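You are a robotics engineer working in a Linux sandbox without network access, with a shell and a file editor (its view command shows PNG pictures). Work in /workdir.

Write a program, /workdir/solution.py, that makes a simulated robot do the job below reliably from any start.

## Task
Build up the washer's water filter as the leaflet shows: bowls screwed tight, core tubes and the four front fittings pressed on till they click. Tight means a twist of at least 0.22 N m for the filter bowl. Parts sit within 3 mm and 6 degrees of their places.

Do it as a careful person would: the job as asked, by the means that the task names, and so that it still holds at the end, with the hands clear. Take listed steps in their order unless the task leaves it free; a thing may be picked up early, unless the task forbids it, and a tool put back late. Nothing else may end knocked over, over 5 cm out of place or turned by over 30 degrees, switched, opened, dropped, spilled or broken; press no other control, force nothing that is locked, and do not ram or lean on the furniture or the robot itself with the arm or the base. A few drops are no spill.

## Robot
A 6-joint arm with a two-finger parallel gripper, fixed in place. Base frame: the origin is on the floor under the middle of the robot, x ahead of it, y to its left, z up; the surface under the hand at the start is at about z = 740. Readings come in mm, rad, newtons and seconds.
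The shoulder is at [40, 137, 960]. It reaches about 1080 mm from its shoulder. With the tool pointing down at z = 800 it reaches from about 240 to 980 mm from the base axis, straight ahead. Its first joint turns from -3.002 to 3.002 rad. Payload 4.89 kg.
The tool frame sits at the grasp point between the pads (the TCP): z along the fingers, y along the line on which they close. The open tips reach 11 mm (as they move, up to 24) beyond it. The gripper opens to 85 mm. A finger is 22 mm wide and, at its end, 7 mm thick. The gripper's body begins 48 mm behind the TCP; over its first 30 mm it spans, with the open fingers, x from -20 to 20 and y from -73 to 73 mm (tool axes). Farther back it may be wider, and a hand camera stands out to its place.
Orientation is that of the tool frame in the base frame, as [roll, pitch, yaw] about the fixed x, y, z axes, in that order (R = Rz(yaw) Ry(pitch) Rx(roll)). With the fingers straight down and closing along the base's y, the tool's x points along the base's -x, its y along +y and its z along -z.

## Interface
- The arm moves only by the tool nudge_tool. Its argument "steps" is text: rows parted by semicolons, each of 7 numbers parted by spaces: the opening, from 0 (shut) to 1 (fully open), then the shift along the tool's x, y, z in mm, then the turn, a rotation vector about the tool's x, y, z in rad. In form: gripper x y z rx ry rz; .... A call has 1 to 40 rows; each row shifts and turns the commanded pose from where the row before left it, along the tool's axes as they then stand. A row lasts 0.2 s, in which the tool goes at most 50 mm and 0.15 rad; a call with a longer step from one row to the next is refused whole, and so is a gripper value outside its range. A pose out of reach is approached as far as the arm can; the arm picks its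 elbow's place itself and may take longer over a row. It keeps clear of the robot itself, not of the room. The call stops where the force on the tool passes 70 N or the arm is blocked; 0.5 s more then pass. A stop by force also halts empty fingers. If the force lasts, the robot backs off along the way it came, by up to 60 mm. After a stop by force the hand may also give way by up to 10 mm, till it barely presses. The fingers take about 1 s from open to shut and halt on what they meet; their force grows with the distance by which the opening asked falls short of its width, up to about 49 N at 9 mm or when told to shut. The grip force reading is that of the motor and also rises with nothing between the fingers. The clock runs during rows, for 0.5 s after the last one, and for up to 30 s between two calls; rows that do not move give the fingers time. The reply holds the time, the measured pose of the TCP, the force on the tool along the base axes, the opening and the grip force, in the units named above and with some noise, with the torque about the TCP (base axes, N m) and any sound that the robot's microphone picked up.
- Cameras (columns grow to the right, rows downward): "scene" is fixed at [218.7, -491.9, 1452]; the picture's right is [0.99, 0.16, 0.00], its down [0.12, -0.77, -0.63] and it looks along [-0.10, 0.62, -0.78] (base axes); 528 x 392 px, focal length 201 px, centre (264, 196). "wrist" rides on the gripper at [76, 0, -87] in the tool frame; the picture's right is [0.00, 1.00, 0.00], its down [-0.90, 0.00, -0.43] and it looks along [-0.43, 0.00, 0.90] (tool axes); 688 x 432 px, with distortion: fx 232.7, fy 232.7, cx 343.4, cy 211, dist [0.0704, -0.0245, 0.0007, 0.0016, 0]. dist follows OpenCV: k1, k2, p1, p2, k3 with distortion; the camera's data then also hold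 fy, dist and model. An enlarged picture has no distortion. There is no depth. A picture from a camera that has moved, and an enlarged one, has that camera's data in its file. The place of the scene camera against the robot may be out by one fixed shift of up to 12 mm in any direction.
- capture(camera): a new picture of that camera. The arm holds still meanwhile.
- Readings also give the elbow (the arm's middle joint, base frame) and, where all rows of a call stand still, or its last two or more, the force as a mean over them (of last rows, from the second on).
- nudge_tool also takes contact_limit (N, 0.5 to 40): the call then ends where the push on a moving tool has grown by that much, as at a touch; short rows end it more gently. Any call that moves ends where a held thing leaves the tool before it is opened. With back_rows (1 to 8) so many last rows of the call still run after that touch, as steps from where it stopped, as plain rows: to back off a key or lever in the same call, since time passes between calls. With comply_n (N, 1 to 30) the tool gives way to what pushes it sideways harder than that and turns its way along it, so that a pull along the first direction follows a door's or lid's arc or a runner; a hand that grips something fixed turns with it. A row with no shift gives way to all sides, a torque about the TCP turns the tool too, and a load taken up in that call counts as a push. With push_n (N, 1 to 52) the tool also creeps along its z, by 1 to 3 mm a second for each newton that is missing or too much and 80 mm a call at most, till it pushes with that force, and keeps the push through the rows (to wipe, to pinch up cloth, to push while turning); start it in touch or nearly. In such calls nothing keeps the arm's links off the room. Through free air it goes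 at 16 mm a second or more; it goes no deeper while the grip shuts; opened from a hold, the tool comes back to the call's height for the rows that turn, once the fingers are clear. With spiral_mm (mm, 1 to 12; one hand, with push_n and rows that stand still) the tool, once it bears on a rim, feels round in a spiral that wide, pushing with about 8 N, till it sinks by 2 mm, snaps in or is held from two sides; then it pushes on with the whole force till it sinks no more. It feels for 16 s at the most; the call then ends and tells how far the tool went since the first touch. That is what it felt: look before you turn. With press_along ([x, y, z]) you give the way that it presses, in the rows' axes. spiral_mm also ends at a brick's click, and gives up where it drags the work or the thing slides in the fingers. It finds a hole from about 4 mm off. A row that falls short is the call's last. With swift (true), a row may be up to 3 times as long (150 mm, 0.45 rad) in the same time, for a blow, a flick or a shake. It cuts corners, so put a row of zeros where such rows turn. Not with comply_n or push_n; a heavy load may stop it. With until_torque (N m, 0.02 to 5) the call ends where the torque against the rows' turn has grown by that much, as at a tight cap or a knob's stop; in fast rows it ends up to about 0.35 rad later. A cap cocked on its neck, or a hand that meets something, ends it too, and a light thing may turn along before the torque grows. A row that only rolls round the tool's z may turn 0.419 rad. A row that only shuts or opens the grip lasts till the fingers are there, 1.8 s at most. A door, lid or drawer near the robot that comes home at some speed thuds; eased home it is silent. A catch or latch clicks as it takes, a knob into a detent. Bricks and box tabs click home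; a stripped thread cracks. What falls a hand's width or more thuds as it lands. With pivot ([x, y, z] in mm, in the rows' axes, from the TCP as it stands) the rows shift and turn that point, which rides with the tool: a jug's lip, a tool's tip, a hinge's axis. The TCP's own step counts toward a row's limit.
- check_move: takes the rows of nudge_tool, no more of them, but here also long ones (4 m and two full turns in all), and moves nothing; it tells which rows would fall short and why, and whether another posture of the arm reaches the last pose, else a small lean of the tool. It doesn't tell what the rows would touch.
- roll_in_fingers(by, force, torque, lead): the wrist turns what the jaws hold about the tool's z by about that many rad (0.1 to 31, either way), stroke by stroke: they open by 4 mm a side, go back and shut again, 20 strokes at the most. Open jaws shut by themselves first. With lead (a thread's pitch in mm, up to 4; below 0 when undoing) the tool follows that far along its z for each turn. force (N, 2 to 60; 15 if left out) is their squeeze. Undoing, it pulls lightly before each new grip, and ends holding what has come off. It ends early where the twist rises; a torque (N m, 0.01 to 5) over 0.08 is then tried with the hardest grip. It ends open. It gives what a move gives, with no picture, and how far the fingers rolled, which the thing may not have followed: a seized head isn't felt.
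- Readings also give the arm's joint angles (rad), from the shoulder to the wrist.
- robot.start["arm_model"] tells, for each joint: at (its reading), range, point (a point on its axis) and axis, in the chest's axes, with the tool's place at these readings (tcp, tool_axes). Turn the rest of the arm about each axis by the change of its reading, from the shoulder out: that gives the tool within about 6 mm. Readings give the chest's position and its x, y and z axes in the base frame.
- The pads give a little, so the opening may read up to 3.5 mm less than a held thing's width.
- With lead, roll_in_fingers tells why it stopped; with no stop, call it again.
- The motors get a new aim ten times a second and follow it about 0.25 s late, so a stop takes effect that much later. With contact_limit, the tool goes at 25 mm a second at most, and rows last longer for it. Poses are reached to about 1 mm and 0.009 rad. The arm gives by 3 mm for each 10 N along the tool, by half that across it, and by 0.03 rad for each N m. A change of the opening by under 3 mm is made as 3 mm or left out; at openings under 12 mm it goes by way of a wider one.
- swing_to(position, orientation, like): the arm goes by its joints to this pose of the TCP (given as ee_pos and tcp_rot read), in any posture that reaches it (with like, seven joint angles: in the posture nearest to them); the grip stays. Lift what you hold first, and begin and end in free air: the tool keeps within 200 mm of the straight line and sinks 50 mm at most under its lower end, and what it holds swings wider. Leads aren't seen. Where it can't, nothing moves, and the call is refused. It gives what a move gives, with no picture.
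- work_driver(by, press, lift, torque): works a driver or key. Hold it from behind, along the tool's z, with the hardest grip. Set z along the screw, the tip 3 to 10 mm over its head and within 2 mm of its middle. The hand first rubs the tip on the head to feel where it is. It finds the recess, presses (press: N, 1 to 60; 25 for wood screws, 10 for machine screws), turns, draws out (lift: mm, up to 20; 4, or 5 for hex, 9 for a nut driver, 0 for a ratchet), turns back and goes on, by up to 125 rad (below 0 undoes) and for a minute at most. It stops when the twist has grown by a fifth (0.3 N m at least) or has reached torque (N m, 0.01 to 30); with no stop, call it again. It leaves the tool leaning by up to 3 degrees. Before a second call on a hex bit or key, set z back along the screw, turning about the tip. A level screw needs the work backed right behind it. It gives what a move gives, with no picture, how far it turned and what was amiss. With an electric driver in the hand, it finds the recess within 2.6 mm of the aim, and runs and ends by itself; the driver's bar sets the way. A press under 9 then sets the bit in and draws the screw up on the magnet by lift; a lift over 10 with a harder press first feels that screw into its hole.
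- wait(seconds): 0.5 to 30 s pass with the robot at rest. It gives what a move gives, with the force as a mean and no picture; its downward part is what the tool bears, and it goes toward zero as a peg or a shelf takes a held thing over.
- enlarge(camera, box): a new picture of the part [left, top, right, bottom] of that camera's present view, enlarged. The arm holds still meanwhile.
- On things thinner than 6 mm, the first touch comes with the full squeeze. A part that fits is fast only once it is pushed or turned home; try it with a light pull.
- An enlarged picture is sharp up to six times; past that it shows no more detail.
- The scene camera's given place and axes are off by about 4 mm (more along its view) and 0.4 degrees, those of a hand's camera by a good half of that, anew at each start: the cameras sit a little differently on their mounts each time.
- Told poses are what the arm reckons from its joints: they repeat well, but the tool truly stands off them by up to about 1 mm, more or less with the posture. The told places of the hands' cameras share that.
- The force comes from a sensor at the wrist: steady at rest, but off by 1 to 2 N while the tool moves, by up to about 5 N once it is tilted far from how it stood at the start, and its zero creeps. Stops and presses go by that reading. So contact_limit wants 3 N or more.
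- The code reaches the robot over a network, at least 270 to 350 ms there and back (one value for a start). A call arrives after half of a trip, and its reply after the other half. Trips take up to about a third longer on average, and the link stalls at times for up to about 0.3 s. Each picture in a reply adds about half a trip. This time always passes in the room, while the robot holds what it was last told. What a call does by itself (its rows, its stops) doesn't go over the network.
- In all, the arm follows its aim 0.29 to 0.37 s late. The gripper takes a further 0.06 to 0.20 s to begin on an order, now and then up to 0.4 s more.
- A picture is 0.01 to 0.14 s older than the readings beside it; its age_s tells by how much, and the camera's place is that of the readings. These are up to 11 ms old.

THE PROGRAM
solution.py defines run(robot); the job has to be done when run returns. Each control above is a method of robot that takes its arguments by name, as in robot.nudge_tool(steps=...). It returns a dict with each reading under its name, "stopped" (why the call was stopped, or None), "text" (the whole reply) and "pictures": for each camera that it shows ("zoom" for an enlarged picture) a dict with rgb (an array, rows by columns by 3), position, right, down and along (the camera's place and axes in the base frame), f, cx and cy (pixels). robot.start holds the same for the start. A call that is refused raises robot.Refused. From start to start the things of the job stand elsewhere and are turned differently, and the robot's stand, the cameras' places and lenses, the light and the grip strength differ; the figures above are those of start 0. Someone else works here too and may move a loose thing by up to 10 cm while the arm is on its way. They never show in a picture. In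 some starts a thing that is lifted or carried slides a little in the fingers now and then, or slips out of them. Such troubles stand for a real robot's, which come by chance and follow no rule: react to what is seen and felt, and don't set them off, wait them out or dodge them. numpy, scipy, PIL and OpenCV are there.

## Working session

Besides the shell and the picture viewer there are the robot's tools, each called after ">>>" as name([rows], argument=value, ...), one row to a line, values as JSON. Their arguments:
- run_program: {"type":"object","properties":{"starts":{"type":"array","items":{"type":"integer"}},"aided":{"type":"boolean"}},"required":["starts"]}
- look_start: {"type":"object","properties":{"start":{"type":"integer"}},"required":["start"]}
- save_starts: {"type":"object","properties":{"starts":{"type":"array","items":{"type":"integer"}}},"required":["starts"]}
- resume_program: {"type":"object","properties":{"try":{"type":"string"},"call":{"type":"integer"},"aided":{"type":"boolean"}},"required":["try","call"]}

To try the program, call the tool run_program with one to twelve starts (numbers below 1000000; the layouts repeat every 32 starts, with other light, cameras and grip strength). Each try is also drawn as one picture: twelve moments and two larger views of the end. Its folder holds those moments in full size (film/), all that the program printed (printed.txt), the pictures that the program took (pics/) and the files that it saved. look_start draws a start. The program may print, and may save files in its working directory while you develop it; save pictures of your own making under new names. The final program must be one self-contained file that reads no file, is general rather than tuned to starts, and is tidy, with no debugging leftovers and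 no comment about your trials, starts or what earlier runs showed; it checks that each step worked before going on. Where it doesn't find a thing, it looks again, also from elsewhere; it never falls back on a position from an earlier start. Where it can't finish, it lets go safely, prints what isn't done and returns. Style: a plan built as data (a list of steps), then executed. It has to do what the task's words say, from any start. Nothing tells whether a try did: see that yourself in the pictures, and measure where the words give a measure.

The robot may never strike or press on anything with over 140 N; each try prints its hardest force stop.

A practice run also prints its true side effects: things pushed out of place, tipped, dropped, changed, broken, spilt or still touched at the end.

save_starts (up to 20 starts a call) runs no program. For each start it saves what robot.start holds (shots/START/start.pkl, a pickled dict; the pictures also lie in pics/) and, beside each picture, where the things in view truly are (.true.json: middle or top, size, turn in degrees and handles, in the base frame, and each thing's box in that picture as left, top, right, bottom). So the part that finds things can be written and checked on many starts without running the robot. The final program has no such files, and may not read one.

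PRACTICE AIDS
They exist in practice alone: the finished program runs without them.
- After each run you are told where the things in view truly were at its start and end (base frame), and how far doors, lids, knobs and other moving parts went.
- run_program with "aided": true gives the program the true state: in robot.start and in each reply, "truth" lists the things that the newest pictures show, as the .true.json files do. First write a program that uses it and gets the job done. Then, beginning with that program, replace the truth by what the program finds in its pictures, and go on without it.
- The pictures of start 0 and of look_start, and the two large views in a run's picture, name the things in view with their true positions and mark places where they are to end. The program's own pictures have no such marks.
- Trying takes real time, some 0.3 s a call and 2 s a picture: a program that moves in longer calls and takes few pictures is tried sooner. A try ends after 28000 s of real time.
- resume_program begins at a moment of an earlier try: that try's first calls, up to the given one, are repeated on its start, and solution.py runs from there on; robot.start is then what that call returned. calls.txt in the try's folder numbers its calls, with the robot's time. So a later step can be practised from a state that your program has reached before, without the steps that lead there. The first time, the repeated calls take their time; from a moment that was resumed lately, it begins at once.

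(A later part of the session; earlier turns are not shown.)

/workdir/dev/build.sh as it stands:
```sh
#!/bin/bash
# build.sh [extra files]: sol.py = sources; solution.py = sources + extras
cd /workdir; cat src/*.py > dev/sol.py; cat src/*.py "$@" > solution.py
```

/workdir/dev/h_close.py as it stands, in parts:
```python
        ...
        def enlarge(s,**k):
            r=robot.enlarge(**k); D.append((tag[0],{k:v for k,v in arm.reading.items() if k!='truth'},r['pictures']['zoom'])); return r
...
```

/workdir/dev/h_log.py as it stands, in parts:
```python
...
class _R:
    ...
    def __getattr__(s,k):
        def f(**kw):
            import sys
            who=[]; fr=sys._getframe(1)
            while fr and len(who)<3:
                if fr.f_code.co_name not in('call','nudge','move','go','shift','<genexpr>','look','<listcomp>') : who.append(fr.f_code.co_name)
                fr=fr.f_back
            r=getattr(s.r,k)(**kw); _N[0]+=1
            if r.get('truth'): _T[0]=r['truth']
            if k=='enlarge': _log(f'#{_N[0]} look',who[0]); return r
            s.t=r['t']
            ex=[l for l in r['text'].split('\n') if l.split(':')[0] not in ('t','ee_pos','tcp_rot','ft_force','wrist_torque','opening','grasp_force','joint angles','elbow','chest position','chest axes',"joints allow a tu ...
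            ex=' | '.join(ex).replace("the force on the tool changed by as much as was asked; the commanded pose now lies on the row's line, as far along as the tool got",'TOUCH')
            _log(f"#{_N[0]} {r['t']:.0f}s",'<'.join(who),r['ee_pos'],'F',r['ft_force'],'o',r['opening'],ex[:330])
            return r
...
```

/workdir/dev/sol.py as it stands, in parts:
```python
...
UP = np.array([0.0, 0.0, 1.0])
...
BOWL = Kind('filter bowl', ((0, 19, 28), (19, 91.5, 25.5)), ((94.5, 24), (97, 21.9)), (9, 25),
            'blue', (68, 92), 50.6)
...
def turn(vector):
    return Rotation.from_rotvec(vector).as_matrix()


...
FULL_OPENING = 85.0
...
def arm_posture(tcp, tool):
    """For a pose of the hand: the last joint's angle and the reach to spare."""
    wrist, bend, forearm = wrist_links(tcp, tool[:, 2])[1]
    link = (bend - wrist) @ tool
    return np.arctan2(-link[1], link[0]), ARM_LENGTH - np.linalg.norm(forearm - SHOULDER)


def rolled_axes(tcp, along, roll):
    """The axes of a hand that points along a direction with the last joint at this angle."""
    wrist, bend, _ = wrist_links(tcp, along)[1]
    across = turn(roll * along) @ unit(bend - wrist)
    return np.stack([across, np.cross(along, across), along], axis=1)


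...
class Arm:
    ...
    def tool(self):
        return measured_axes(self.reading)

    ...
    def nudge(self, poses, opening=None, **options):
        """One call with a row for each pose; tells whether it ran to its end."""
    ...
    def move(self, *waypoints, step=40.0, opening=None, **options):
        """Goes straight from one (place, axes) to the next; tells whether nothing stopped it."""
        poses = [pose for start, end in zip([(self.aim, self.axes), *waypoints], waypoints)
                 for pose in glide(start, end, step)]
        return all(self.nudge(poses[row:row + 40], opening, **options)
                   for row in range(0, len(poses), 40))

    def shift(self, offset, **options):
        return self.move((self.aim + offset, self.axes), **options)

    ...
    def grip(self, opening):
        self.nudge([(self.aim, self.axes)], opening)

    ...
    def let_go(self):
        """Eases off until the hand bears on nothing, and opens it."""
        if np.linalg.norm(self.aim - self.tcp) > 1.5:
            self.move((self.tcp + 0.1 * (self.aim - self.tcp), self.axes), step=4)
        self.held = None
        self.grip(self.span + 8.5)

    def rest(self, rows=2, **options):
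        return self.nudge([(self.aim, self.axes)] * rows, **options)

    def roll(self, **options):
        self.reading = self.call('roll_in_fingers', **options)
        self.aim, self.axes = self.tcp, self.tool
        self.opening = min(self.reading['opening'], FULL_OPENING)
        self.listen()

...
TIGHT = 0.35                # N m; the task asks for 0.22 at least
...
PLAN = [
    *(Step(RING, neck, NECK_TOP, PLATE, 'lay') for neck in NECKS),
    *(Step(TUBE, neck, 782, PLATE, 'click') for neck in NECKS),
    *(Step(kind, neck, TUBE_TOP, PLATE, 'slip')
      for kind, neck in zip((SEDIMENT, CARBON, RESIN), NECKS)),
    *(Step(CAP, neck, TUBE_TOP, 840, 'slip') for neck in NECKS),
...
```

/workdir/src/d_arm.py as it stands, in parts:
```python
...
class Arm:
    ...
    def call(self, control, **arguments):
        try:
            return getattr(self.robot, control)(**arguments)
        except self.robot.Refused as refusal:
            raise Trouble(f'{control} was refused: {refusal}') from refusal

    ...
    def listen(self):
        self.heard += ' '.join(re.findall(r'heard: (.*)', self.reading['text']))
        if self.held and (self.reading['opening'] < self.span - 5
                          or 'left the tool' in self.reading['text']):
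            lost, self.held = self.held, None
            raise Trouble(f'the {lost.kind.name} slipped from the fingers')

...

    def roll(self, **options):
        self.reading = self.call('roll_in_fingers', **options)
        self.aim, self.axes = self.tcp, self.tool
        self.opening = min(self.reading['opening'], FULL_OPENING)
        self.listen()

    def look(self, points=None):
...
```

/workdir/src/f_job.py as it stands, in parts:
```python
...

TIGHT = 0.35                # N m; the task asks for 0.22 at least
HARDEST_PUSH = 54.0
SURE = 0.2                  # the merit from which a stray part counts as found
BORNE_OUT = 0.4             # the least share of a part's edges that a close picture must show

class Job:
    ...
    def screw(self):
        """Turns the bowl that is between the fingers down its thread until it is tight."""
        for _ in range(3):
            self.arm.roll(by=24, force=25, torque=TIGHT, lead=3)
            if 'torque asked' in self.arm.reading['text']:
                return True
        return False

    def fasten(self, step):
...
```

>>> resume_program(try="038_start26", call=619)

```text
start 26: the program ran to its end; ended at 1397 s after 11 calls; force stops 0; side effects: none; picture: runs/041_start26/film.png
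truly, at the start (base frame, mm): filter head middle [692.0, 364.0, 763.0], turned 51.0 degrees; seal ring middle [374.0, 587.0, 755.0], turned -45.0 degrees; sediment cartridge middle [651.0, 622.0, 780.0], turned -45.0 degrees; seal ring middle [435.0, 527.0, 755.0], turned -45.0 degrees; carbon cartridge middle [530.0, 742.0, 780.0], turned -45.0 degrees; cartridge cap middle [537.0, 629.0, 752.0], turned -45.0 degrees; seal ring middle [495.0, 467.0, 755.0], turned -45.0 degrees; resin cartridge middle [590.0, 682.0, 780.0], turned -45.0 degrees; cartridge cap middle [598.0, 569.0, 752.0], turned -45.0 degrees; core tube middle [428.0, 640.0, 784.0], turned -45.0 degrees; filter bowl middle [951.0, 301.0, 793.0], turned -45.0 degrees; core tube middle [488.0, 580.0, 784.0], turned -45.0 degrees; filter bowl middle [1011.0, 240.0, 793.0], turned -45.0 degrees; core tube middle [548.0, 520.0, 784.0], turned -45.0 degrees; filter bowl middle [1071.0, 180.0, 793.0], turned -45.0 degrees; inlet hose tail middle [820.0, 148.0, 767.0], turned -45.0 degrees
truly, at the end (base frame, mm): filter head middle [692.0, 365.0, 763.0], turned 51.0 degrees; seal ring middle [724.0, 448.0, 772.0], turned 45.0 degrees; sediment cartridge middle [616.0, 316.0, 805.0], turned 54.0 degrees; cartridge cap middle [724.0, 448.0, 847.0], turned 48.0 degrees; seal ring middle [670.0, 381.0, 772.0], turned 55.0 degrees; carbon cartridge middle [670.0, 382.0, 805.0], turned 48.0 degrees; cartridge cap middle [671.0, 382.0, 847.0], turned 54.0 degrees; resin cartridge middle [723.0, 449.0, 805.0], turned 54.0 degrees; cartridge cap middle [617.0, 316.0, 847.0], turned 60.0 degrees; filter bowl middle [617.0, 316.0, 822.0], turned 78.0 degrees; filter bowl middle [670.0, 382.0, 822.0], turned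 92.0 degrees; filter bowl middle [1071.0, 180.0, 793.0], turned -45.0 degrees; inlet hose tail middle [820.0, 148.0, 767.0], turned -45.0 degrees; outlet hose tail middle [986.0, 117.0, 767.0], turned -45.0 degrees; pressure gauge middle [878.0, 46.0, 761.0], turned 115.0 degrees; shut-off wheel middle [887.0, 216.0, 759.0], turned -45.0 degrees
rolled 1361.1 [0.16, -0.05, 0.02] [-0.3, -0.8, 0.0] 73.5 2.35 2.35 [670.3 383.4 862.5] None
back 1367.8 [0.1, -0.1, 0.03] [-0.7, -0.3, 0.4] 60.9 -1.5 -1.5 [670.2 383.2 862.6] None
shut 1370.2 [0.2, -0.29, 0.02] [-2.9, -3.4, 0.1] 50.8 -1.498 -1.5 [669.9 383.1 862.8] None
0 1379.1 [0.4, 0.04, 0.07] [-0.6, -0.2, 0.2] 50.8 -0.506 -0.5 [670.4 383.  862.3] None
1 1387.9 [-0.12, 0.27, -0.48] [-0.4, -3.0, 1.0] 50.8 0.452 0.452 [670.5 382.4 861.8] stopped in row 40: the torque grew by the amount asked; the commanded pose is now the measured one
joint angles: [0.374, 0.672, 0.0, 1.401, 2.072, 1.573, 0.452] | chest axes: [[1.0, 0.0001, 0.0], [-0.0001, 1.0, 0.0], [0.0, 0.0, 1.0]] | stopped in row 40: the torque grew by the amount asked; the commanded pose is now the measured one
rest 1389.2 [1.06, -0.13, 0.24] [0.9, -1.5, 0.3] 50.8 0.443 0.452 [670.5 382.4 861.8] None
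rest 1390.6 [-0.76, -0.12, 0.19] [0.6, 1.3, -0.1] 50.8 0.439 0.452 [670.5 382.4 861.7] None
again 1392.1 [-0.11, 0.19, -0.34] [-1.1, -2.6, 1.5] 50.8 0.45 0.45 [670.5 382.4 861.7] stopped in row 4: the torque grew by the amount asked; the commanded pose is now the measured one
rest 1393.4 [0.99, -0.21, 0.27] [-0.1, -0.8, 0.7] 50.8 0.446 0.45 [670.4 382.4 861.6] None
open 1394.7 [0.26, -0.07, 0.04] [-0.4, -1.4, -0.3] 59.5 0.446 0.45 [670.4 382.4 861.7] None
up 1396.7 [0.15, 0.04, 0.01] [0.4, -0.7, -0.6] 59.5 0.446 0.45 [670.3 382.5 901.5] None
```

```bash
cd /workdir; cat > /tmp/b4.py <<'EOF'
def test(job):
    arm=job.arm; step=[s for s in PLAN if s.kind is BOWL][1]
    job.scene.mounted.append(step)
    def tq(tag): print(tag, arm.reading['t'], arm.reading['wrist_torque'], arm.reading['opening'], round(arm_posture(arm.tcp,arm.tool)[0],3), round(arm_posture(arm.aim,arm.axes)[0],3), arm.tcp, arm.reading['stopped'])
    def tr(tag):
        r=job.arm.robot.enlarge(camera='wrist',box=[0,0,688,432]); r=job.arm.robot.capture(camera='scene')
        T={}
        for t in r['truth']:
            if t['name'] in('filter head','filter bowl') and t['centre'][0]<700 and t['centre'][1]>340: T[t['name']]=t
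        print(tag,[(k,{a:b for a,b in t.items() if a not in('name','box','size')}) for k,t in T.items()])
    arm.roll(by=17, force=25, torque=TIGHT, lead=3); tq('rolled')
    arm.move((arm.aim,rolled_axes(arm.aim,-UP,-1.5)),opening=60); tq('back')
    arm.grip(0); tq('shut')
    for i in range(3):
        ok=arm.nudge([(arm.aim-a*3/2/np.pi*UP,arm.axes@turn(a*UP)) for a in 0.025*np.arange(1,41)],until_torque=0.3); tq(i)
        if not ok: break
    tr('seated')
    for _ in range(2):
        arm.roll(by=3, force=25, torque=TIGHT, lead=3); print(arm.reading['t'],arm.reading['text'][arm.reading['text'].index('fingers rolled'):].replace('\n',' | '))
        tr('rolled')
    arm.shift(40*UP,step=8); tq('up')
_print2=_print
def print(*a): _print2(*a)
EOF
python dev/resume.py 038_start26 619 /tmp/b4.py
```

```text
(no output)
```

>>> resume_program(try="038_start26", call=619, aided=true)

```text
start 26: the program ran to its end; ended at 1389 s after 7 calls; force stops 0; side effects: wf bowl1 is still touched; picture: runs/042_start26/film.png
truly, at the start (base frame, mm): filter head middle [692.0, 364.0, 763.0], turned 51.0 degrees; seal ring middle [374.0, 587.0, 755.0], turned -45.0 degrees; sediment cartridge middle [651.0, 622.0, 780.0], turned -45.0 degrees; seal ring middle [435.0, 527.0, 755.0], turned -45.0 degrees; carbon cartridge middle [530.0, 742.0, 780.0], turned -45.0 degrees; cartridge cap middle [537.0, 629.0, 752.0], turned -45.0 degrees; seal ring middle [495.0, 467.0, 755.0], turned -45.0 degrees; resin cartridge middle [590.0, 682.0, 780.0], turned -45.0 degrees; cartridge cap middle [598.0, 569.0, 752.0], turned -45.0 degrees; core tube middle [428.0, 640.0, 784.0], turned -45.0 degrees; filter bowl middle [951.0, 301.0, 793.0], turned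 -45.0 degrees; core tube middle [488.0, 580.0, 784.0], turned -45.0 degrees; filter bowl middle [1011.0, 240.0, 793.0], turned -45.0 degrees; core tube middle [548.0, 520.0, 784.0], turned -45.0 degrees; filter bowl middle [1071.0, 180.0, 793.0], turned -45.0 degrees; inlet hose tail middle [820.0, 148.0, 767.0], turned -45.0 degrees
truly, at the end (base frame, mm): filter head middle [692.0, 365.0, 763.0], turned 51.0 degrees; seal ring middle [724.0, 448.0, 772.0], turned 45.0 degrees; sediment cartridge middle [616.0, 316.0, 805.0], turned 54.0 degrees; cartridge cap middle [724.0, 448.0, 847.0], turned 48.0 degrees; seal ring middle [670.0, 381.0, 772.0], turned 55.0 degrees; carbon cartridge middle [670.0, 382.0, 805.0], turned 48.0 degrees; cartridge cap middle [671.0, 382.0, 847.0], turned 54.0 degrees; seal ring middle [617.0, 316.0, 772.0], turned 57.0 degrees; resin cartridge middle [723.0, 449.0, 805.0], turned 54.0 degrees; cartridge cap middle [617.0, 316.0, 847.0], turned 60.0 degrees; filter bowl middle [617.0, 316.0, 822.0], turned 78.0 degrees; filter bowl middle [670.0, 382.0, 822.0], turned 92.0 degrees; filter bowl middle [1071.0, 180.0, 793.0], turned -45.0 degrees; inlet hose tail middle [820.0, 148.0, 767.0], turned -45.0 degrees; outlet hose tail middle [986.0, 117.0, 767.0], turned -45.0 degrees; pressure gauge middle [878.0, 46.0, 761.0], turned 115.0 degrees
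rolled 1361.1 [0.16, -0.05, 0.02] 73.5 2.35 2.35 [670.3 383.4 862.5] None
back 1367.8 [0.1, -0.12, 0.02] 60.9 -1.498 -1.5 [670.2 383.2 862.6] None
shut 1370.2 [0.19, -0.28, 0.02] 50.8 -1.497 -1.5 [669.9 383.1 862.8] None
0 1379.1 [-0.27, -0.51, 0.03] 50.8 -0.506 -0.5 [670.4 383.  862.3] None
1 1387.9 [0.36, -0.23, 0.16] 50.8 0.44 0.44 [670.5 382.5 861.6] stopped in row 39: the torque grew by the amount asked; the commanded pose is now the measured one
Traceback (most recent call last):
  File "solution.py", line 1903, in run
    try: test(job)
         ~~~~^^^^^
  File "solution.py", line 1922, in test
    tr('seated')
    ~~^^^^^^^^^^
  File "solution.py", line 1911, in tr
    r=job.arm.robot.enlarge(camera='wrist',box=[0,0,688,432]); r=job.arm.robot.capture(camera='scene')
                                                                 ~~~~~~~~~~~~~~~~~~~~~^^^^^^^^^^^^^^^^
  File "solution.py", line 1817, in f
    s.t=r['t']
        ~^^^^^
KeyError: 't'
```

```bash
cd /workdir; sed -i "s/r=job.arm.robot.enlarge(camera='wrist',box=\[0,0,688,432\]); r=job.arm.robot.capture(camera='scene')/r=job.arm.robot.r.capture(camera='wrist')/" /tmp/b4.py; python dev/resume.py 038_start26 619 /tmp/b4.py
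```

```text
(no output)
```

>>> resume_program(try="038_start26", call=619, aided=true)

```text
start 26: the program ran to its end; ended at 1419 s after 11 calls; force stops 0; side effects: none; picture: runs/043_start26/film.png
truly, at the start (base frame, mm): filter head middle [692.0, 364.0, 763.0], turned 51.0 degrees; seal ring middle [374.0, 587.0, 755.0], turned -45.0 degrees; sediment cartridge middle [651.0, 622.0, 780.0], turned -45.0 degrees; seal ring middle [435.0, 527.0, 755.0], turned -45.0 degrees; carbon cartridge middle [530.0, 742.0, 780.0], turned -45.0 degrees; cartridge cap middle [537.0, 629.0, 752.0], turned -45.0 degrees; seal ring middle [495.0, 467.0, 755.0], turned -45.0 degrees; resin cartridge middle [590.0, 682.0, 780.0], turned -45.0 degrees; cartridge cap middle [598.0, 569.0, 752.0], turned -45.0 degrees; core tube middle [428.0, 640.0, 784.0], turned -45.0 degrees; filter bowl middle [951.0, 301.0, 793.0], turned -45.0 degrees; core tube middle [488.0, 580.0, 784.0], turned -45.0 degrees; filter bowl middle [1011.0, 240.0, 793.0], turned -45.0 degrees; core tube middle [548.0, 520.0, 784.0], turned -45.0 degrees; filter bowl middle [1071.0, 180.0, 793.0], turned -45.0 degrees; inlet hose tail middle [820.0, 148.0, 767.0], turned -45.0 degrees
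truly, at the end (base frame, mm): filter head middle [692.0, 365.0, 763.0], turned 51.0 degrees; seal ring middle [723.0, 448.0, 772.0], turned 46.0 degrees; sediment cartridge middle [616.0, 316.0, 805.0], turned 55.0 degrees; cartridge cap middle [723.0, 448.0, 847.0], turned 48.0 degrees; seal ring middle [669.0, 381.0, 772.0], turned 56.0 degrees; carbon cartridge middle [669.0, 382.0, 805.0], turned 48.0 degrees; cartridge cap middle [670.0, 382.0, 847.0], turned 54.0 degrees; seal ring middle [616.0, 315.0, 772.0], turned 57.0 degrees; resin cartridge middle [722.0, 449.0, 805.0], turned 54.0 degrees; cartridge cap middle [617.0, 316.0, 847.0], turned 60.0 degrees; filter bowl middle [617.0, 316.0, 822.0], turned 79.0 degrees; filter bowl middle [670.0, 382.0, 822.0], turned 88.0 degrees; filter bowl middle [1071.0, 180.0, 793.0], turned -45.0 degrees; inlet hose tail middle [820.0, 148.0, 767.0], turned -45.0 degrees; outlet hose tail middle [986.0, 117.0, 767.0], turned -45.0 degrees; pressure gauge middle [878.0, 46.0, 761.0], turned 115.0 degrees
rolled 1361.1 [0.12, -0.09, 0.02] 73.5 2.353 2.353 [670.3 383.4 862.2] None
back 1367.8 [0.11, -0.1, 0.02] 60.9 -1.5 -1.5 [670.2 383.1 862.2] None
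shut 1370.2 [-0.02, 0.04, 0.04] 50.8 -1.498 -1.5 [669.9 383.1 862.4] None
0 1379.1 [0.68, 0.33, 0.06] 50.8 -0.508 -0.5 [670.3 382.9 861.9] None
1 1387.9 [0.95, -0.21, -0.02] 50.8 0.448 0.448 [670.6 382.4 861.4] stopped in row 40: the torque grew by the amount asked; the commanded pose is now the measured one
seated [('filter head', {'centre': [692.0, 365.0, 763.0], 'yaw': 51.0, 'tilt': 0, 'foot_top_z': [740.0, 786.0]}), ('filter bowl', {'centre': [670.0, 382.0, 822.0], 'yaw': 91.0, 'tilt': 0, 'foot_top_z': [774.0, 871.0]})]
1402.0 fingers rolled: 0.017 | strokes: 2 | stopped: the twist at the wrist rose to the torque asked for
rolled [('filter head', {'centre': [692.0, 365.0, 763.0], 'yaw': 51.0, 'tilt': 0, 'foot_top_z': [740.0, 786.0]}), ('filter bowl', {'centre': [670.0, 382.0, 822.0], 'yaw': 90.0, 'tilt': 0, 'foot_top_z': [774.0, 871.0]})]
1416.3 fingers rolled: 0.0 | strokes: 2 | stopped: the twist at the wrist rose to the torque asked for
rolled [('filter head', {'centre': [692.0, 365.0, 763.0], 'yaw': 51.0, 'tilt': 0, 'foot_top_z': [740.0, 786.0]}), ('filter bowl', {'centre': [670.0, 382.0, 822.0], 'yaw': 88.0, 'tilt': 0, 'foot_top_z': [774.0, 871.0]})]
up 1418.7 [0.12, -0.05, 0.01] 73.5 0.612 0.612 [669.2 382.3 901.8] None
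```

```bash
cd /workdir; cat > /tmp/b5.py <<'EOF'
def test(job):
    arm=job.arm; step=[s for s in PLAN if s.kind is BOWL][1]
    job.scene.mounted.append(step)
    def tr():
        r=job.arm.robot.r.capture(camera='wrist')
        return [t['yaw'] for t in r['truth'] if t['name'] in('filter head','filter bowl') and t['centre'][0]<700 and t['centre'][1]>340]
    arm.roll(by=17, force=25, torque=TIGHT, lead=3)
    arm.move((arm.aim,rolled_axes(arm.aim,-UP,-1.5)),opening=60)
    arm.grip(0)
    arm.nudge([(arm.aim-a*3/2/np.pi*UP,arm.axes@turn(a*UP)) for a in 0.046*np.arange(1,41)])
    for i in range(18):
        arm.nudge([(arm.aim,arm.axes@turn(0.015*UP))]); Z=[];L=[]
        for k in range(10):
            arm.rest(1); Z.append(arm.reading['wrist_torque'][2]); L.append(Rotation.from_matrix(arm.tool.T@arm.axes).as_rotvec()[2])
        print(i,round(arm_posture(arm.aim,arm.axes)[0],3),'lag %.4f+-%.4f'%(np.mean(L),np.std(L)),'tz %.2f+-%.2f'%(np.mean(Z),np.std(Z)),tr() if i%2 else '')
    arm.let_go()
    arm.shift(40*UP,step=8)
_print2=_print
def print(*a): _print2(*a)
EOF
python dev/resume.py 038_start26 619 /tmp/b5.py
```

```text
(no output)
```

>>> resume_program(try="038_start26", call=619, aided=true)

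```text
start 26: the program ran to its end; ended at 1615 s after 213 calls; force stops 0; side effects: none; picture: runs/044_start26/film.png
truly, at the start (base frame, mm): filter head middle [692.0, 364.0, 763.0], turned 51.0 degrees; seal ring middle [374.0, 587.0, 755.0], turned -45.0 degrees; sediment cartridge middle [651.0, 622.0, 780.0], turned -45.0 degrees; seal ring middle [435.0, 527.0, 755.0], turned -45.0 degrees; carbon cartridge middle [530.0, 742.0, 780.0], turned -45.0 degrees; cartridge cap middle [537.0, 629.0, 752.0], turned -45.0 degrees; seal ring middle [495.0, 467.0, 755.0], turned -45.0 degrees; resin cartridge middle [590.0, 682.0, 780.0], turned -45.0 degrees; cartridge cap middle [598.0, 569.0, 752.0], turned -45.0 degrees; core tube middle [428.0, 640.0, 784.0], turned -45.0 degrees; filter bowl middle [951.0, 301.0, 793.0], turned -45.0 degrees; core tube middle [488.0, 580.0, 784.0], turned -45.0 degrees; filter bowl middle [1011.0, 240.0, 793.0], turned -45.0 degrees; core tube middle [548.0, 520.0, 784.0], turned -45.0 degrees; filter bowl middle [1071.0, 180.0, 793.0], turned -45.0 degrees; inlet hose tail middle [820.0, 148.0, 767.0], turned -45.0 degrees
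truly, at the end (base frame, mm): filter head middle [692.0, 365.0, 763.0], turned 51.0 degrees; seal ring middle [724.0, 448.0, 772.0], turned 45.0 degrees; sediment cartridge middle [616.0, 316.0, 805.0], turned 54.0 degrees; cartridge cap middle [724.0, 448.0, 847.0], turned 48.0 degrees; seal ring middle [670.0, 382.0, 772.0], turned 54.0 degrees; carbon cartridge middle [670.0, 383.0, 805.0], turned 48.0 degrees; cartridge cap middle [671.0, 383.0, 847.0], turned 54.0 degrees; seal ring middle [617.0, 316.0, 772.0], turned 57.0 degrees; resin cartridge middle [723.0, 449.0, 805.0], turned 54.0 degrees; cartridge cap middle [617.0, 317.0, 847.0], turned 60.0 degrees; filter bowl middle [617.0, 317.0, 822.0], turned 79.0 degrees; filter bowl middle [670.0, 383.0, 822.0], turned 91.0 degrees; filter bowl middle [1071.0, 180.0, 793.0], turned -45.0 degrees; inlet hose tail middle [820.0, 148.0, 767.0], turned -45.0 degrees; outlet hose tail middle [986.0, 117.0, 767.0], turned -45.0 degrees; pressure gauge middle [878.0, 46.0, 761.0], turned 115.0 degrees
0 0.355 lag -0.0070+-0.0000 tz 0.03+-0.04 
1 0.37 lag -0.0030+-0.0000 tz 0.02+-0.03 [51.0, 98.0]
2 0.385 lag -0.0092+-0.0000 tz 0.02+-0.03 
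3 0.4 lag -0.0042+-0.0000 tz 0.03+-0.03 [51.0, 97.0]
4 0.415 lag -0.0074+-0.0010 tz 0.01+-0.04 
5 0.43 lag -0.0022+-0.0000 tz 0.05+-0.06 [51.0, 96.0]
6 0.445 lag -0.0046+-0.0008 tz 0.02+-0.06 
7 0.46 lag -0.0038+-0.0008 tz 0.05+-0.06 [51.0, 94.0]
8 0.475 lag -0.0052+-0.0013 tz 0.06+-0.08 
9 0.49 lag 0.0009+-0.0008 tz 0.08+-0.08 [51.0, 93.0]
10 0.505 lag -0.0020+-0.0021 tz 0.10+-0.15 
11 0.52 lag -0.0032+-0.0000 tz -0.05+-0.17 [51.0, 93.0]
12 0.535 lag -0.0052+-0.0000 tz 0.03+-0.12 
13 0.55 lag -0.0021+-0.0014 tz -0.00+-0.09 [51.0, 92.0]
14 0.565 lag -0.0056+-0.0029 tz 0.12+-0.09 
15 0.58 lag -0.0003+-0.0019 tz 0.01+-0.12 [51.0, 92.0]
16 0.595 lag -0.0015+-0.0027 tz 0.10+-0.06 
17 0.61 lag 0.0012+-0.0016 tz 0.04+-0.13 [51.0, 91.0]
```

```bash
cd /workdir; cat > /tmp/b6.py <<'EOF'
def test(job):
    arm=job.arm; step=[s for s in PLAN if s.kind is BOWL][1]
    job.scene.mounted.append(step)
    def tr():
        r=job.arm.robot.r.capture(camera='wrist')
        return [t['yaw'] for t in r['truth'] if t['name'] in('filter head','filter bowl') and t['centre'][0]<700 and t['centre'][1]>340]
    arm.roll(by=17, force=25, torque=TIGHT, lead=3)
    arm.move((arm.aim,rolled_axes(arm.aim,-UP,-1.5)),opening=60)
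    arm.grip(0)
    arm.nudge([(arm.aim-a*3/2/np.pi*UP,arm.axes@turn(a*UP)) for a in 0.046*np.arange(1,41)])
    for i in range(16):
        Z=[];L=[]
        for k in range(4):
            arm.nudge([(arm.aim,arm.axes@turn(0.012*UP))]); Z.append(arm.reading['wrist_torque'][2]); L.append(Rotation.from_matrix(arm.tool.T@arm.axes).as_rotvec()[2])
        print(i,round(arm_posture(arm.aim,arm.axes)[0],3),'lag %.4f'%(np.mean(L)),'tz',Z,'o',arm.reading['opening'],arm.reading['grasp_force'],tr(),arm.heard)
    arm.let_go()
    arm.shift(40*UP,step=8)
_print2=_print
def print(*a): _print2(*a)
EOF
python dev/resume.py 038_start26 619 /tmp/b6.py
```

```text
(no output)
```

>>> resume_program(try="038_start26", call=619, aided=true)

```text
start 26: the program ran to its end; ended at 1467 s after 87 calls; force stops 0; side effects: none; picture: runs/045_start26/film.png
truly, at the start (base frame, mm): filter head middle [692.0, 364.0, 763.0], turned 51.0 degrees; seal ring middle [374.0, 587.0, 755.0], turned -45.0 degrees; sediment cartridge middle [651.0, 622.0, 780.0], turned -45.0 degrees; seal ring middle [435.0, 527.0, 755.0], turned -45.0 degrees; carbon cartridge middle [530.0, 742.0, 780.0], turned -45.0 degrees; cartridge cap middle [537.0, 629.0, 752.0], turned -45.0 degrees; seal ring middle [495.0, 467.0, 755.0], turned -45.0 degrees; resin cartridge middle [590.0, 682.0, 780.0], turned -45.0 degrees; cartridge cap middle [598.0, 569.0, 752.0], turned -45.0 degrees; core tube middle [428.0, 640.0, 784.0], turned -45.0 degrees; filter bowl middle [951.0, 301.0, 793.0], turned -45.0 degrees; core tube middle [488.0, 580.0, 784.0], turned -45.0 degrees; filter bowl middle [1011.0, 240.0, 793.0], turned -45.0 degrees; core tube middle [548.0, 520.0, 784.0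], turned -45.0 degrees; filter bowl middle [1071.0, 180.0, 793.0], turned -45.0 degrees; inlet hose tail middle [820.0, 148.0, 767.0], turned -45.0 degrees
truly, at the end (base frame, mm): filter head middle [691.0, 365.0, 763.0], turned 49.0 degrees; seal ring middle [725.0, 447.0, 772.0], turned 44.0 degrees; sediment cartridge middle [614.0, 319.0, 805.0], turned 53.0 degrees; cartridge cap middle [725.0, 447.0, 847.0], turned 46.0 degrees; seal ring middle [669.0, 383.0, 772.0], turned 50.0 degrees; carbon cartridge middle [669.0, 383.0, 805.0], turned 46.0 degrees; cartridge cap middle [670.0, 383.0, 847.0], turned 52.0 degrees; seal ring middle [614.0, 318.0, 772.0], turned 55.0 degrees; resin cartridge middle [725.0, 448.0, 805.0], turned 52.0 degrees; cartridge cap middle [615.0, 319.0, 847.0], turned 59.0 degrees; filter bowl middle [614.0, 319.0, 822.0], turned 77.0 degrees; filter bowl middle [670.0, 383.0, 822.0], turned 83.0 degrees; filter bowl middle [1071.0, 180.0, 793.0], turned -45.0 degrees; inlet hose tail middle [820.0, 148.0, 767.0], turned -45.0 degrees; outlet hose tail middle [986.0, 117.0, 767.0], turned -45.0 degrees; pressure gauge middle [878.0, 46.0, 761.0], turned 115.0 degrees
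0 0.388 lag -0.0051 tz [0.08, 0.04, 0.06, 0.07] o 50.4 46.6 [51.0, 98.0] 
1 0.436 lag -0.0044 tz [0.04, 0.07, 0.1, 0.11] o 50.4 46.4 [51.0, 95.0] 
2 0.484 lag -0.0002 tz [0.14, 0.11, 0.15, 0.25] o 50.4 46.6 [51.0, 93.0] 
3 0.532 lag 0.0026 tz [0.32, 0.42, 0.39, 0.52] o 50.0 46.1 [51.0, 91.0] 
4 0.58 lag 0.0016 tz [0.35, 0.64, 0.4, 0.06] o 50.0 44.8 [51.0, 90.0] 
5 0.628 lag 0.0048 tz [0.27, 0.5, 0.08, 0.31] o 49.7 43.5 [51.0, 89.0] 
6 0.676 lag 0.0106 tz [0.21, 0.6, 0.16, 0.4] o 50.0 43.9 [51.0, 89.0] 
7 0.724 lag 0.0161 tz [0.56, 0.81, 0.64, 0.6] o 49.7 44.5 [50.0, 87.0] 
8 0.772 lag 0.0198 tz [0.83, 1.04, 0.84, 0.73] o 50.4 45.7 [50.0, 87.0] 
9 0.82 lag 0.0246 tz [0.59, 0.74, 0.75, 0.95] o 50.4 46.0 [50.0, 86.0] 
10 0.868 lag 0.0276 tz [1.11, 1.01, 0.99, 1.0] o 50.4 47.3 [49.0, 85.0] 
11 0.916 lag 0.0258 tz [1.07, 0.92, 0.88, 1.04] o 50.8 48.4 [49.0, 84.0] 
12 0.964 lag 0.0213 tz [1.04, 0.7, 0.84, 1.01] o 50.8 48.9 [49.0, 84.0] 
13 1.012 lag 0.0186 tz [0.59, 0.78, 1.13, 0.66] o 50.8 48.9 [49.0, 84.0] 
14 1.06 lag 0.0166 tz [0.76, 0.79, 0.48, 0.69] o 50.8 49.0 [49.0, 83.0] 
15 1.108 lag 0.0108 tz [0.55, 0.57, 0.69, 0.57] o 50.8 48.8 [49.0, 83.0]
```

```bash
cd /workdir; cp -r src /tmp/src_bak045; cat dev/ed.py; cd dev; cat > /tmp/e1.py <<'EOF'
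import re
def rep(path,a,b):
    s=open(path).read(); assert s.count(a)==1,(path,a,s.count(a)); open(path,'w').write(s.replace(a,b))
rep('/workdir/src/f_job.py','''        """Turns the bowl that is between the fingers down its thread until it is tight."""
        for _ in range(3):
            self.arm.roll(by=24, force=25, torque=TIGHT, lead=3)
            if 'torque asked' in self.arm.reading['text']:
                return True
        return False
''','''        """Turns the bowl between the fingers down its thread; tells whether it got tight.

        It is eased onto its seat: running into that at speed would drag the head round."""
        arm, lead = self.arm, PITCH / (2 * np.pi)
        if arm.roll(FREE_TURN, TIGHT, PITCH):
            return True
        arm.let_go()
        arm.move((arm.aim, rolled_axes(arm.aim, -UP, -1.5)))
        arm.grip(0)
        arm.move((arm.aim - 3 * lead * UP, rolled_axes(arm.aim, -UP, 1.5)), step=0.025 * lead,
                 until_torque=0.3)
        arm.let_go()
        return any(arm.roll(FREE_TURN, TIGHT, PITCH) for _ in range(2))
''')
rep('/workdir/src/f_job.py','''TIGHT = 0.35                # N m; the task asks for 0.22 at least
''','''TIGHT = 0.35                # N m; the task asks for 0.22 at least
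PITCH = 3.0                 # of the bowls' thread, which is three turns long
FREE_TURN = 17.0            # how far a bowl spins down it without getting to its seat
''')
rep('/workdir/src/d_arm.py','''    def roll(self, **options):
        self.reading = self.call('roll_in_fingers', **options)
        self.aim, self.axes = self.tcp, self.tool
        self.opening = min(self.reading['opening'], FULL_OPENING)
        self.listen()
''','''    def roll(self, angle, torque, pitch):
        """Screws in what is between the fingers; tells whether the twist rose to this torque."""
        self.reading = self.call('roll_in_fingers', by=angle, force=25, torque=torque, lead=pitch)
        self.aim, self.axes = self.tcp, self.tool
        self.opening = min(self.reading['opening'], FULL_OPENING)
        return 'torque asked' in self.reading['text']
''')
EOF
python /tmp/e1.py; cd ..; grep -n "!!!\|found\|strays\|=====" runs/038_start7/log.txt | tail -60 | cut -c1-250
```

```text
import glob
def sub(a,b):
    hits=[f for f in sorted(glob.glob('/workdir/src/*.py')) for _ in range(open(f).read().count(a))]
    assert len(hits)==1,(a,hits)
    s=open(hits[0]).read(); open(hits[0],'w').write(s.replace(a,b))
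def between(a,z,b):
    """replace from the start of a up to (not including) z"""
    hits=[f for f in sorted(glob.glob('/workdir/src/*.py')) for _ in range(open(f).read().count(a))]
    assert len(hits)==1,(a,hits)
    s=open(hits[0]).read(); i=s.index(a); j=s.index(z,i+len(a)) if z else len(s)
    open(hits[0],'w').write(s[:i]+b+s[j:])
63:     strays pressure gauge [(0.49, 862.0, -21.0, 756.0, 0), (0.49, 862.0, -21.0, 756.0, 0), (0.48, 862.0, -21.0, 756.0, 0), (0.48, 862.0, -21.0, 756.0, 0)] 
64:===== seal ring at -85 mm along the head call 59
120:===== seal ring at +0 mm along the head call 88
176:===== seal ring at +85 mm along the head call 118
237:===== core tube at -85 mm along the head call 153
286:===== core tube at +0 mm along the head call 184
333:===== core tube at +85 mm along the head call 213
394:===== sediment cartridge at -85 mm along the head call 249
439:===== carbon cartridge at +0 mm along the head call 276
483:===== resin cartridge at +85 mm along the head call 302
527:===== cartridge cap at -85 mm along the head call 328
571:===== cartridge cap at +0 mm along the head call 354
614:===== cartridge cap at +85 mm along the head call 379
657:===== filter bowl at -85 mm along the head call 404
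719:===== filter bowl at +0 mm along the head call 444
782:===== filter bowl at +85 mm along the head call 485
819:!!! filter bowl at +85 mm along the head: DROPPED
884:     found 3 of 5 [('shut-off', 888.0, 215.0, 745.0), ('outlet h', 987.0, 117.0, 745.0), ('pressure', 863.0, -21.0, 740.0)]
885:     strays filter bowl [(0.34, 780.0, 168.0, 774.0, 94), (0.09, 515.0, 243.0, 792.0, 103), (0.05, 573.0, 242.0, 822.0, 6), (0.04, 584.0, 236.0, 823.0, 7)] true-est [-0.84  0.36  0.15] tilt 95
894:     strays filter bowl [(0.45, 780.0, 168.0, 774.0, 95), (0.44, 780.0, 168.0, 774.0, 95), (0.04, 772.0, 196.0, 801.0, 3), (0.04, 774.0, 190.0, 791.0, 2)] true-est [-0.94  0.25  0.48] tilt 95
895:     strays inlet hose tail [(0.0, 402.0, 492.0, 761.0, 17), (0.0, 851.0, 30.0, 762.0, 1), (0.0, 337.0, 557.0, 763.0, 15), (0.0, 812.0, 235.0, 760.0, 9)] 
896:     strays seal ring [] 
937:!!! filter bowl at +85 mm along the head: the fingers do not get at the filter bowl
1003:     found 3 of 5 [('shut-off', 888.0, 215.0, 745.0), ('outlet h', 987.0, 116.0, 745.0), ('pressure', 863.0, -21.0, 740.0)]
1004:     strays filter bowl [(0.34, 780.0, 167.0, 774.0, 94), (0.08, 516.0, 242.0, 790.0, 104), (0.05, 573.0, 243.0, 822.0, 6), (0.05, 584.0, 236.0, 821.0, 8)] true-est [-0.78  0.63  0.21] tilt 95
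1013:     strays filter bowl [(0.41, 780.0, 168.0, 774.0, 95), (0.41, 780.0, 168.0, 774.0, 95), (0.04, 772.0, 195.0, 802.0, 3), (0.04, 774.0, 190.0, 791.0, 3)] true-est [-0.96  0.23  0.09] tilt 95
1014:     strays inlet hose tail [(0.0, 814.0, 231.0, 765.0, 13), (0.0, 403.0, 491.0, 761.0, 17), (0.0, 333.0, 560.0, 765.0, 14), (0.0, 852.0, 30.0, 765.0, 7)] 
1015:     strays seal ring [] 
1056:!!! filter bowl at +85 mm along the head: the fingers do not get at the filter bowl
1124:     found 3 of 5 [('shut-off', 888.0, 215.0, 745.0), ('outlet h', 987.0, 117.0, 745.0), ('pressure', 863.0, -21.0, 740.0)]
1125:     strays filter bowl [(0.32, 780.0, 167.0, 774.0, 94), (0.09, 515.0, 243.0, 790.0, 102), (0.05, 951.0, 382.0, 795.0, 81), (0.05, 571.0, 245.0, 819.0, 9)] true-est [-0.76  0.63 -0.09] tilt 95
1135:     strays filter bowl [(0.43, 780.0, 168.0, 774.0, 95), (0.43, 780.0, 168.0, 774.0, 95), (0.04, 773.0, 195.0, 801.0, 2), (0.04, 783.0, 228.0, 788.0, 7)] true-est [-0.98  0.28  0.45] tilt 95
1136:     strays inlet hose tail [(0.0, 812.0, 235.0, 760.0, 12), (0.0, 401.0, 494.0, 760.0, 18), (0.0, 852.0, 31.0, 763.0, 7), (0.0, 338.0, 559.0, 763.0, 10)] 
1137:     strays seal ring [] 
1179:!!! filter bowl at +85 mm along the head: the fingers do not get at the filter bowl
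1248:     found 3 of 5 [('shut-off', 888.0, 216.0, 745.0), ('outlet h', 987.0, 117.0, 745.0), ('pressure', 863.0, -21.0, 740.0)]
1249:     strays filter bowl [(0.34, 780.0, 167.0, 774.0, 94), (0.09, 517.0, 241.0, 791.0, 102), (0.05, 574.0, 244.0, 819.0, 10), (0.05, 899.0, 416.0, 789.0, 97)] true-est [-0.73  0.53  0.03] tilt 95
1258:     strays filter bowl [(0.44, 780.0, 168.0, 774.0, 95), (0.43, 780.0, 168.0, 774.0, 95), (0.04, 773.0, 195.0, 798.0, 1), (0.04, 774.0, 190.0, 790.0, 2)] true-est [-1.07  0.19  0.42] tilt 95
1259:     strays inlet hose tail [(0.0, 850.0, 32.0, 763.0, 6), (0.0, 341.0, 554.0, 763.0, 12), (0.0, 404.0, 490.0, 762.0, 16), (0.0, 445.0, 446.0, 767.0, 18)] 
1260:     strays seal ring [] 
1302:!!! filter bowl at +85 mm along the head: the fingers do not get at the filter bowl
1368:     found 3 of 5 [('shut-off', 888.0, 215.0, 745.0), ('outlet h', 987.0, 117.0, 745.0), ('pressure', 863.0, -21.0, 740.0)]
1369:     strays filter bowl [(0.35, 780.0, 168.0, 774.0, 94), (0.08, 516.0, 242.0, 790.0, 103), (0.05, 574.0, 244.0, 821.0, 9), (0.05, 900.0, 432.0, 783.0, 102)] true-est [-0.9   0.47  0.38] tilt 95
1378:     strays filter bowl [(0.45, 780.0, 168.0, 774.0, 95), (0.44, 780.0, 168.0, 774.0, 95), (0.04, 773.0, 195.0, 798.0, 1), (0.04, 774.0, 190.0, 791.0, 3)] true-est [-1.03  0.19  0.25] tilt 95
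1379:     strays inlet hose tail [(0.0, 404.0, 490.0, 763.0, 14), (0.0, 852.0, 31.0, 763.0, 6), (0.0, 338.0, 556.0, 764.0, 10), (0.0, 811.0, 236.0, 762.0, 8)] 
1380:     strays seal ring [] 
1421:!!! filter bowl at +85 mm along the head: the fingers do not get at the filter bowl
1491:     found 3 of 5 [('shut-off', 888.0, 215.0, 745.0), ('outlet h', 987.0, 117.0, 745.0), ('pressure', 863.0, -21.0, 740.0)]
1492:     strays filter bowl [(0.34, 780.0, 168.0, 774.0, 94), (0.08, 516.0, 243.0, 790.0, 103), (0.05, 574.0, 244.0, 819.0, 10), (0.05, 945.0, 377.0, 796.0, 79)] true-est [-0.88  0.39  0.23] tilt 95
1501:     strays filter bowl [(0.45, 780.0, 168.0, 774.0, 95), (0.44, 780.0, 168.0, 774.0, 95), (0.05, 773.0, 195.0, 801.0, 2), (0.04, 774.0, 190.0, 785.0, 2)] true-est [-1.21  0.09  0.27] tilt 95
1502:     strays inlet hose tail [(0.0, 853.0, 30.0, 767.0, 7), (0.0, 811.0, 234.0, 760.0, 10), (0.0, 338.0, 557.0, 762.0, 12), (0.0, 405.0, 489.0, 763.0, 15)] 
1503:     strays seal ring [] 
1544:!!! filter bowl at +85 mm along the head: the fingers do not get at the filter bowl
1613:     found 3 of 5 [('shut-off', 888.0, 215.0, 745.0), ('outlet h', 987.0, 117.0, 745.0), ('pressure', 862.0, -21.0, 740.0)]
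1614:     strays filter bowl [(0.33, 780.0, 167.0, 774.0, 94), (0.09, 516.0, 242.0, 791.0, 103), (0.05, 574.0, 244.0, 819.0, 10), (0.05, 949.0, 381.0, 798.0, 78)] true-est [-0.89  0.54  0.24] tilt 95
1623:     strays filter bowl [(0.44, 780.0, 168.0, 774.0, 95), (0.43, 780.0, 168.0, 774.0, 95), (0.04, 773.0, 195.0, 801.0, 2), (0.04, 774.0, 190.0, 788.0, 4)] true-est [-1.04  0.28  0.33] tilt 95
1624:     strays inlet hose tail [(0.0, 403.0, 491.0, 763.0, 15), (0.0, 456.0, 439.0, 761.0, 21), (0.0, 852.0, 30.0, 760.0, 6), (0.0, 814.0, 231.0, 765.0, 14)] 
1625:     strays seal ring [] 
1666:!!! filter bowl at +85 mm along the head: the fingers do not get at the filter bowl
1672:!!! not done: filter bowl at +85 mm along the head; pressure gauge at -34 mm along the head; shut-off wheel at +34 mm along the head; inlet hose tail at -100 mm along the head; outlet hose tail at +100 mm along the head
```

```bash
cd /workdir; cat /tmp/t_noway.py; cat dev/data.py; cat /tmp/t_plate.py | head -40
```

```text
import sys; sys.path.insert(0,'/workdir/dev')
from data import *
def scene_at(run,call):
    S=pickle.load(open(f'/workdir/runs/{run}/states.pkl','rb')); st=S[max(k for k in S if k<=call)]
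    sc=Scene(); sc.head=np.array(st['head']); sc.mounted=[PLAN[i] for i in st['mounted']]; sc.loose=[Part(KN[n],np.array(f),np.array(a)) for n,f,a in st['loose']]
    sc.bare=np.array(st['bare']); vars(sc).update(st['extra']); return sc
if __name__=='__main__':
  ims=[]
  for run,call,kind in (('034_start2',299,TUBE),('034_start5',1159,INLET)):
    sc=scene_at(run,call); p=max(sc.loose_of(kind),key=lambda p:p.lean); print(p.foot,p.axes[:,2],p.bottom)
    pts=sc.obstacles(p); G=sorted(grips_on(p),key=lambda g:g[0]); print(len(G),[round(clearance(pts,t,a,kind.opening),1) for c,t,a,w in G][:60])
    V=load_run(run,lambda n,w,r:call-30<n<=call and w=='examine')
    ims+=[cv2.resize(v.raw,(480,300)) for n,w,v,r in V[-4:]]
  save('/tmp/v.png',ims,4)
import sys,pickle,time,glob; sys.path.insert(0,'/workdir/dev')
import sol
from sol import *
np.set_printoptions(precision=2,suppress=True,linewidth=170)
STARTS=[0,1,2,4,5,11,13,15,19,21,24,28]
def load(s):
    S,D,T=pickle.load(open(f'/workdir/runs/022_start{s}/data.pkl','rb'))
    cam=Camera(S); V={k:[View(cam,p,r) for t,r,p in D if t==k] for k in('spot','cal','survey')}
    try: x=np.load(f'/tmp/cal{s}.npy'); cam.correction=x[3:]
    except OSError:
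        g,_=spot_head(V['spot'][0])
        x,sup=align(V['cal'],MountModel(cam),[*g,0,0,0,0,0,0],[10,10,.1,4,4,4,.008,.008,.008],(10,8,6,4,3,2,1,.7,.7)); np.save(f'/tmp/cal{s}.npy',x)
    U=[]
    for t in T:
        if not any(u['name']==t['name'] and np.linalg.norm(np.subtract(u['centre'],t['centre']))<20 for u in U): U.append(t)
    return cam,V,x[:3],U
def save(name,ims,cols):
    ims=[np.clip(i,0,255).astype(np.uint8) for i in ims]; ims=[np.dstack([i]*3) if i.ndim==2 else i for i in ims]
    h=max(i.shape[0] for i in ims); w=max(i.shape[1] for i in ims)
    ims=[np.pad(i,((0,h-i.shape[0]),(0,w-i.shape[1]),(0,0))) for i in ims]
    while len(ims)%cols: ims.append(ims[0]*0)
    cv2.imwrite(name,np.vstack([np.hstack(ims[i:i+cols]) for i in range(0,len(ims),cols)])[...,::-1])
K=[RING,TUBE,SEDIMENT,CARBON,RESIN,CAP,BOWL,GAUGE,WHEEL,INLET,OUTLET]; KN={k.name:k for k in K}
def whiten(cam,V,h):
    pts=on_pose(h,(*NECKS[0],PLATE)+32.7*circle(48))
    cam.gain=WHITE/np.median(np.concatenate([v.sample(v.project(pts[v.sees(pts,head_cylinders(h))])) for v in V]),0)
def load_close(s):
    S,D=pickle.load(open(f'/workdir/runs/023_start{s}/data.pkl','rb'))
    cam=Camera(S); V={}
    for t,r,p in D: V.setdefault(t,[]).append(View(cam,p,r)); V[t][-1].raw=p['rgb']
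    g,_=spot_head(V.pop('spot')[0]); C=V.pop('cal')
    x,sup=align(C,MountModel(cam),[*g,0,0,0,0,0,0],[10,10,.1,4,4,4,.008,.008,.008],(10,8,6,4,3,2,1,.7,.7)); whiten(cam,C,x)
    return V
def draw(v,model,values,crop=True,size=300,raw=None):
    im=np.ascontiguousarray(getattr(v,'raw',v.image)).astype(np.uint8).copy()
    L,_=model.edges(values,v); px=v.project(model.place(values,L))
    if not len(px): return im[:size,:size]
    c=(px.min(0)+px.max(0))/2; h=(px.max(0)-px.min(0)).max()*.62; k=size/2/h
    im=cv2.warpAffine(im,np.array([[k,0,size/2-k*c[0]],[0,k,size/2-k*c[1]]]),(size,size),flags=cv2.INTER_CUBIC)
    for u,w in (px-c)*k+size/2: cv2.circle(im,(int(u*16),int(w*16)),14,(255,0,255),-1,cv2.LINE_AA,4)
    return im
def load_run(run,who=None):
    """views of a logged run: list of (call, who, View, log lines that follow)"""
    import json,re
    d=f'/workdir/runs/{run}/'; s=int(run.split('start')[1])
    _,V=pickle.load(open(d+'views.pkl','rb')); fs=sorted(glob.glob(d+'pics/*_zoom.png'),key=lambda f:int(f.split('/')[-1].split('_')[0]))
    js=json.load(open(d+'pics/000_wrist.json')); L=open(d+'log.txt').read().split('\n')
    looks=[i for i,l in enumerate(L) if re.match(r'#\d+ look',l)]; out=[]
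    import os,copy
    if os.path.exists(d+'states.pkl'):
        st=next(iter(pickle.load(open(d+'states.pkl','rb')).values())); c0=Camera.__new__(Camera)
        for k,v in st['cam'].items(): setattr(c0,k,np.array(v))
    else: c0=Camera(pickle.load(open(f'/workdir/shots/{s}/start.pkl','rb')))
    for (n,tcp,op,cor,gain),f,i in zip(V,fs[len(fs)-len(looks):],looks):
        w=L[i].split()[2]; rest=[]
        for l in L[i+1:]:
            if l[:1]=='#': break
            rest.append(l)
        if who and not who(n,w,rest): continue
        cam=copy.copy(c0); cam.correction,cam.gain=cor,gain
        p=json.load(open(f[:-3]+'json')); p['rgb']=cv2.imread(f)[...,::-1]
        v=View(cam,p,{'ee_pos':tcp,'opening':op}); v.raw=p['rgb']; out.append((n,w,v,rest))
    return out
def unpack(cam,d):
    v=View.__new__(View); vars(v).update(d); v.raw=v.image; v.image=v.image.astype(np.float32); v.camera=cam; return v
def load_drops(run):
    D=pickle.load(open(f'/workdir/runs/{run}/drops.pkl','rb')); cam=Camera.__new__(Camera); vars(cam).update(D['cam'])
    D['survey']=[unpack(cam,d) for d in D['survey']]
    for d in D['drops']: d['views']=[unpack(cam,x) for x in d['views']]
    D['known']=[Part(KN[n],f) for n,f in D['known']]
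    return D
import sys; sys.path.insert(0,'/tmp')
from t_noway import *
for run,a,kind,true in (('037_start7',813,BOWL,(719,324,797)),('037_start16',876,BOWL,(731,142,821)),('037_start30',1083,BOWL,None),('035_start2',1586,OUTLET,(605,100,893)),('037_start30',1083,GAUGE,(892,-103,756))):
    A=load_run(run,lambda n,w,r:a<n<a+70 and w=='survey')[:17]; V=[v for n,w,v,r in A]; sc=scene_at(run,A[-1][0]+1)
    sc.loose=[p for p in sc.loose if not (p.kind is GAUGE and kind is GAUGE)]
    print(run,kind.name,true,V[0].camera.gain)
    for name,f in (('below',lambda:guesses_below(V,kind,level_grid(sc.head,560,GRID_STEP),sc,6)),('head',lambda:guesses_on_head(V,kind,sc))):
        t=time.time(); G=f(); F=find_strays(V,G,sc)
        print('  ',name,sum(map(len,G)),f'{time.time()-t:.0f}s',[(round(float(m),2),*p.middle.round().tolist(),round(np.degrees(p.lean))) for m,p in F[:5]],flush=True)
```

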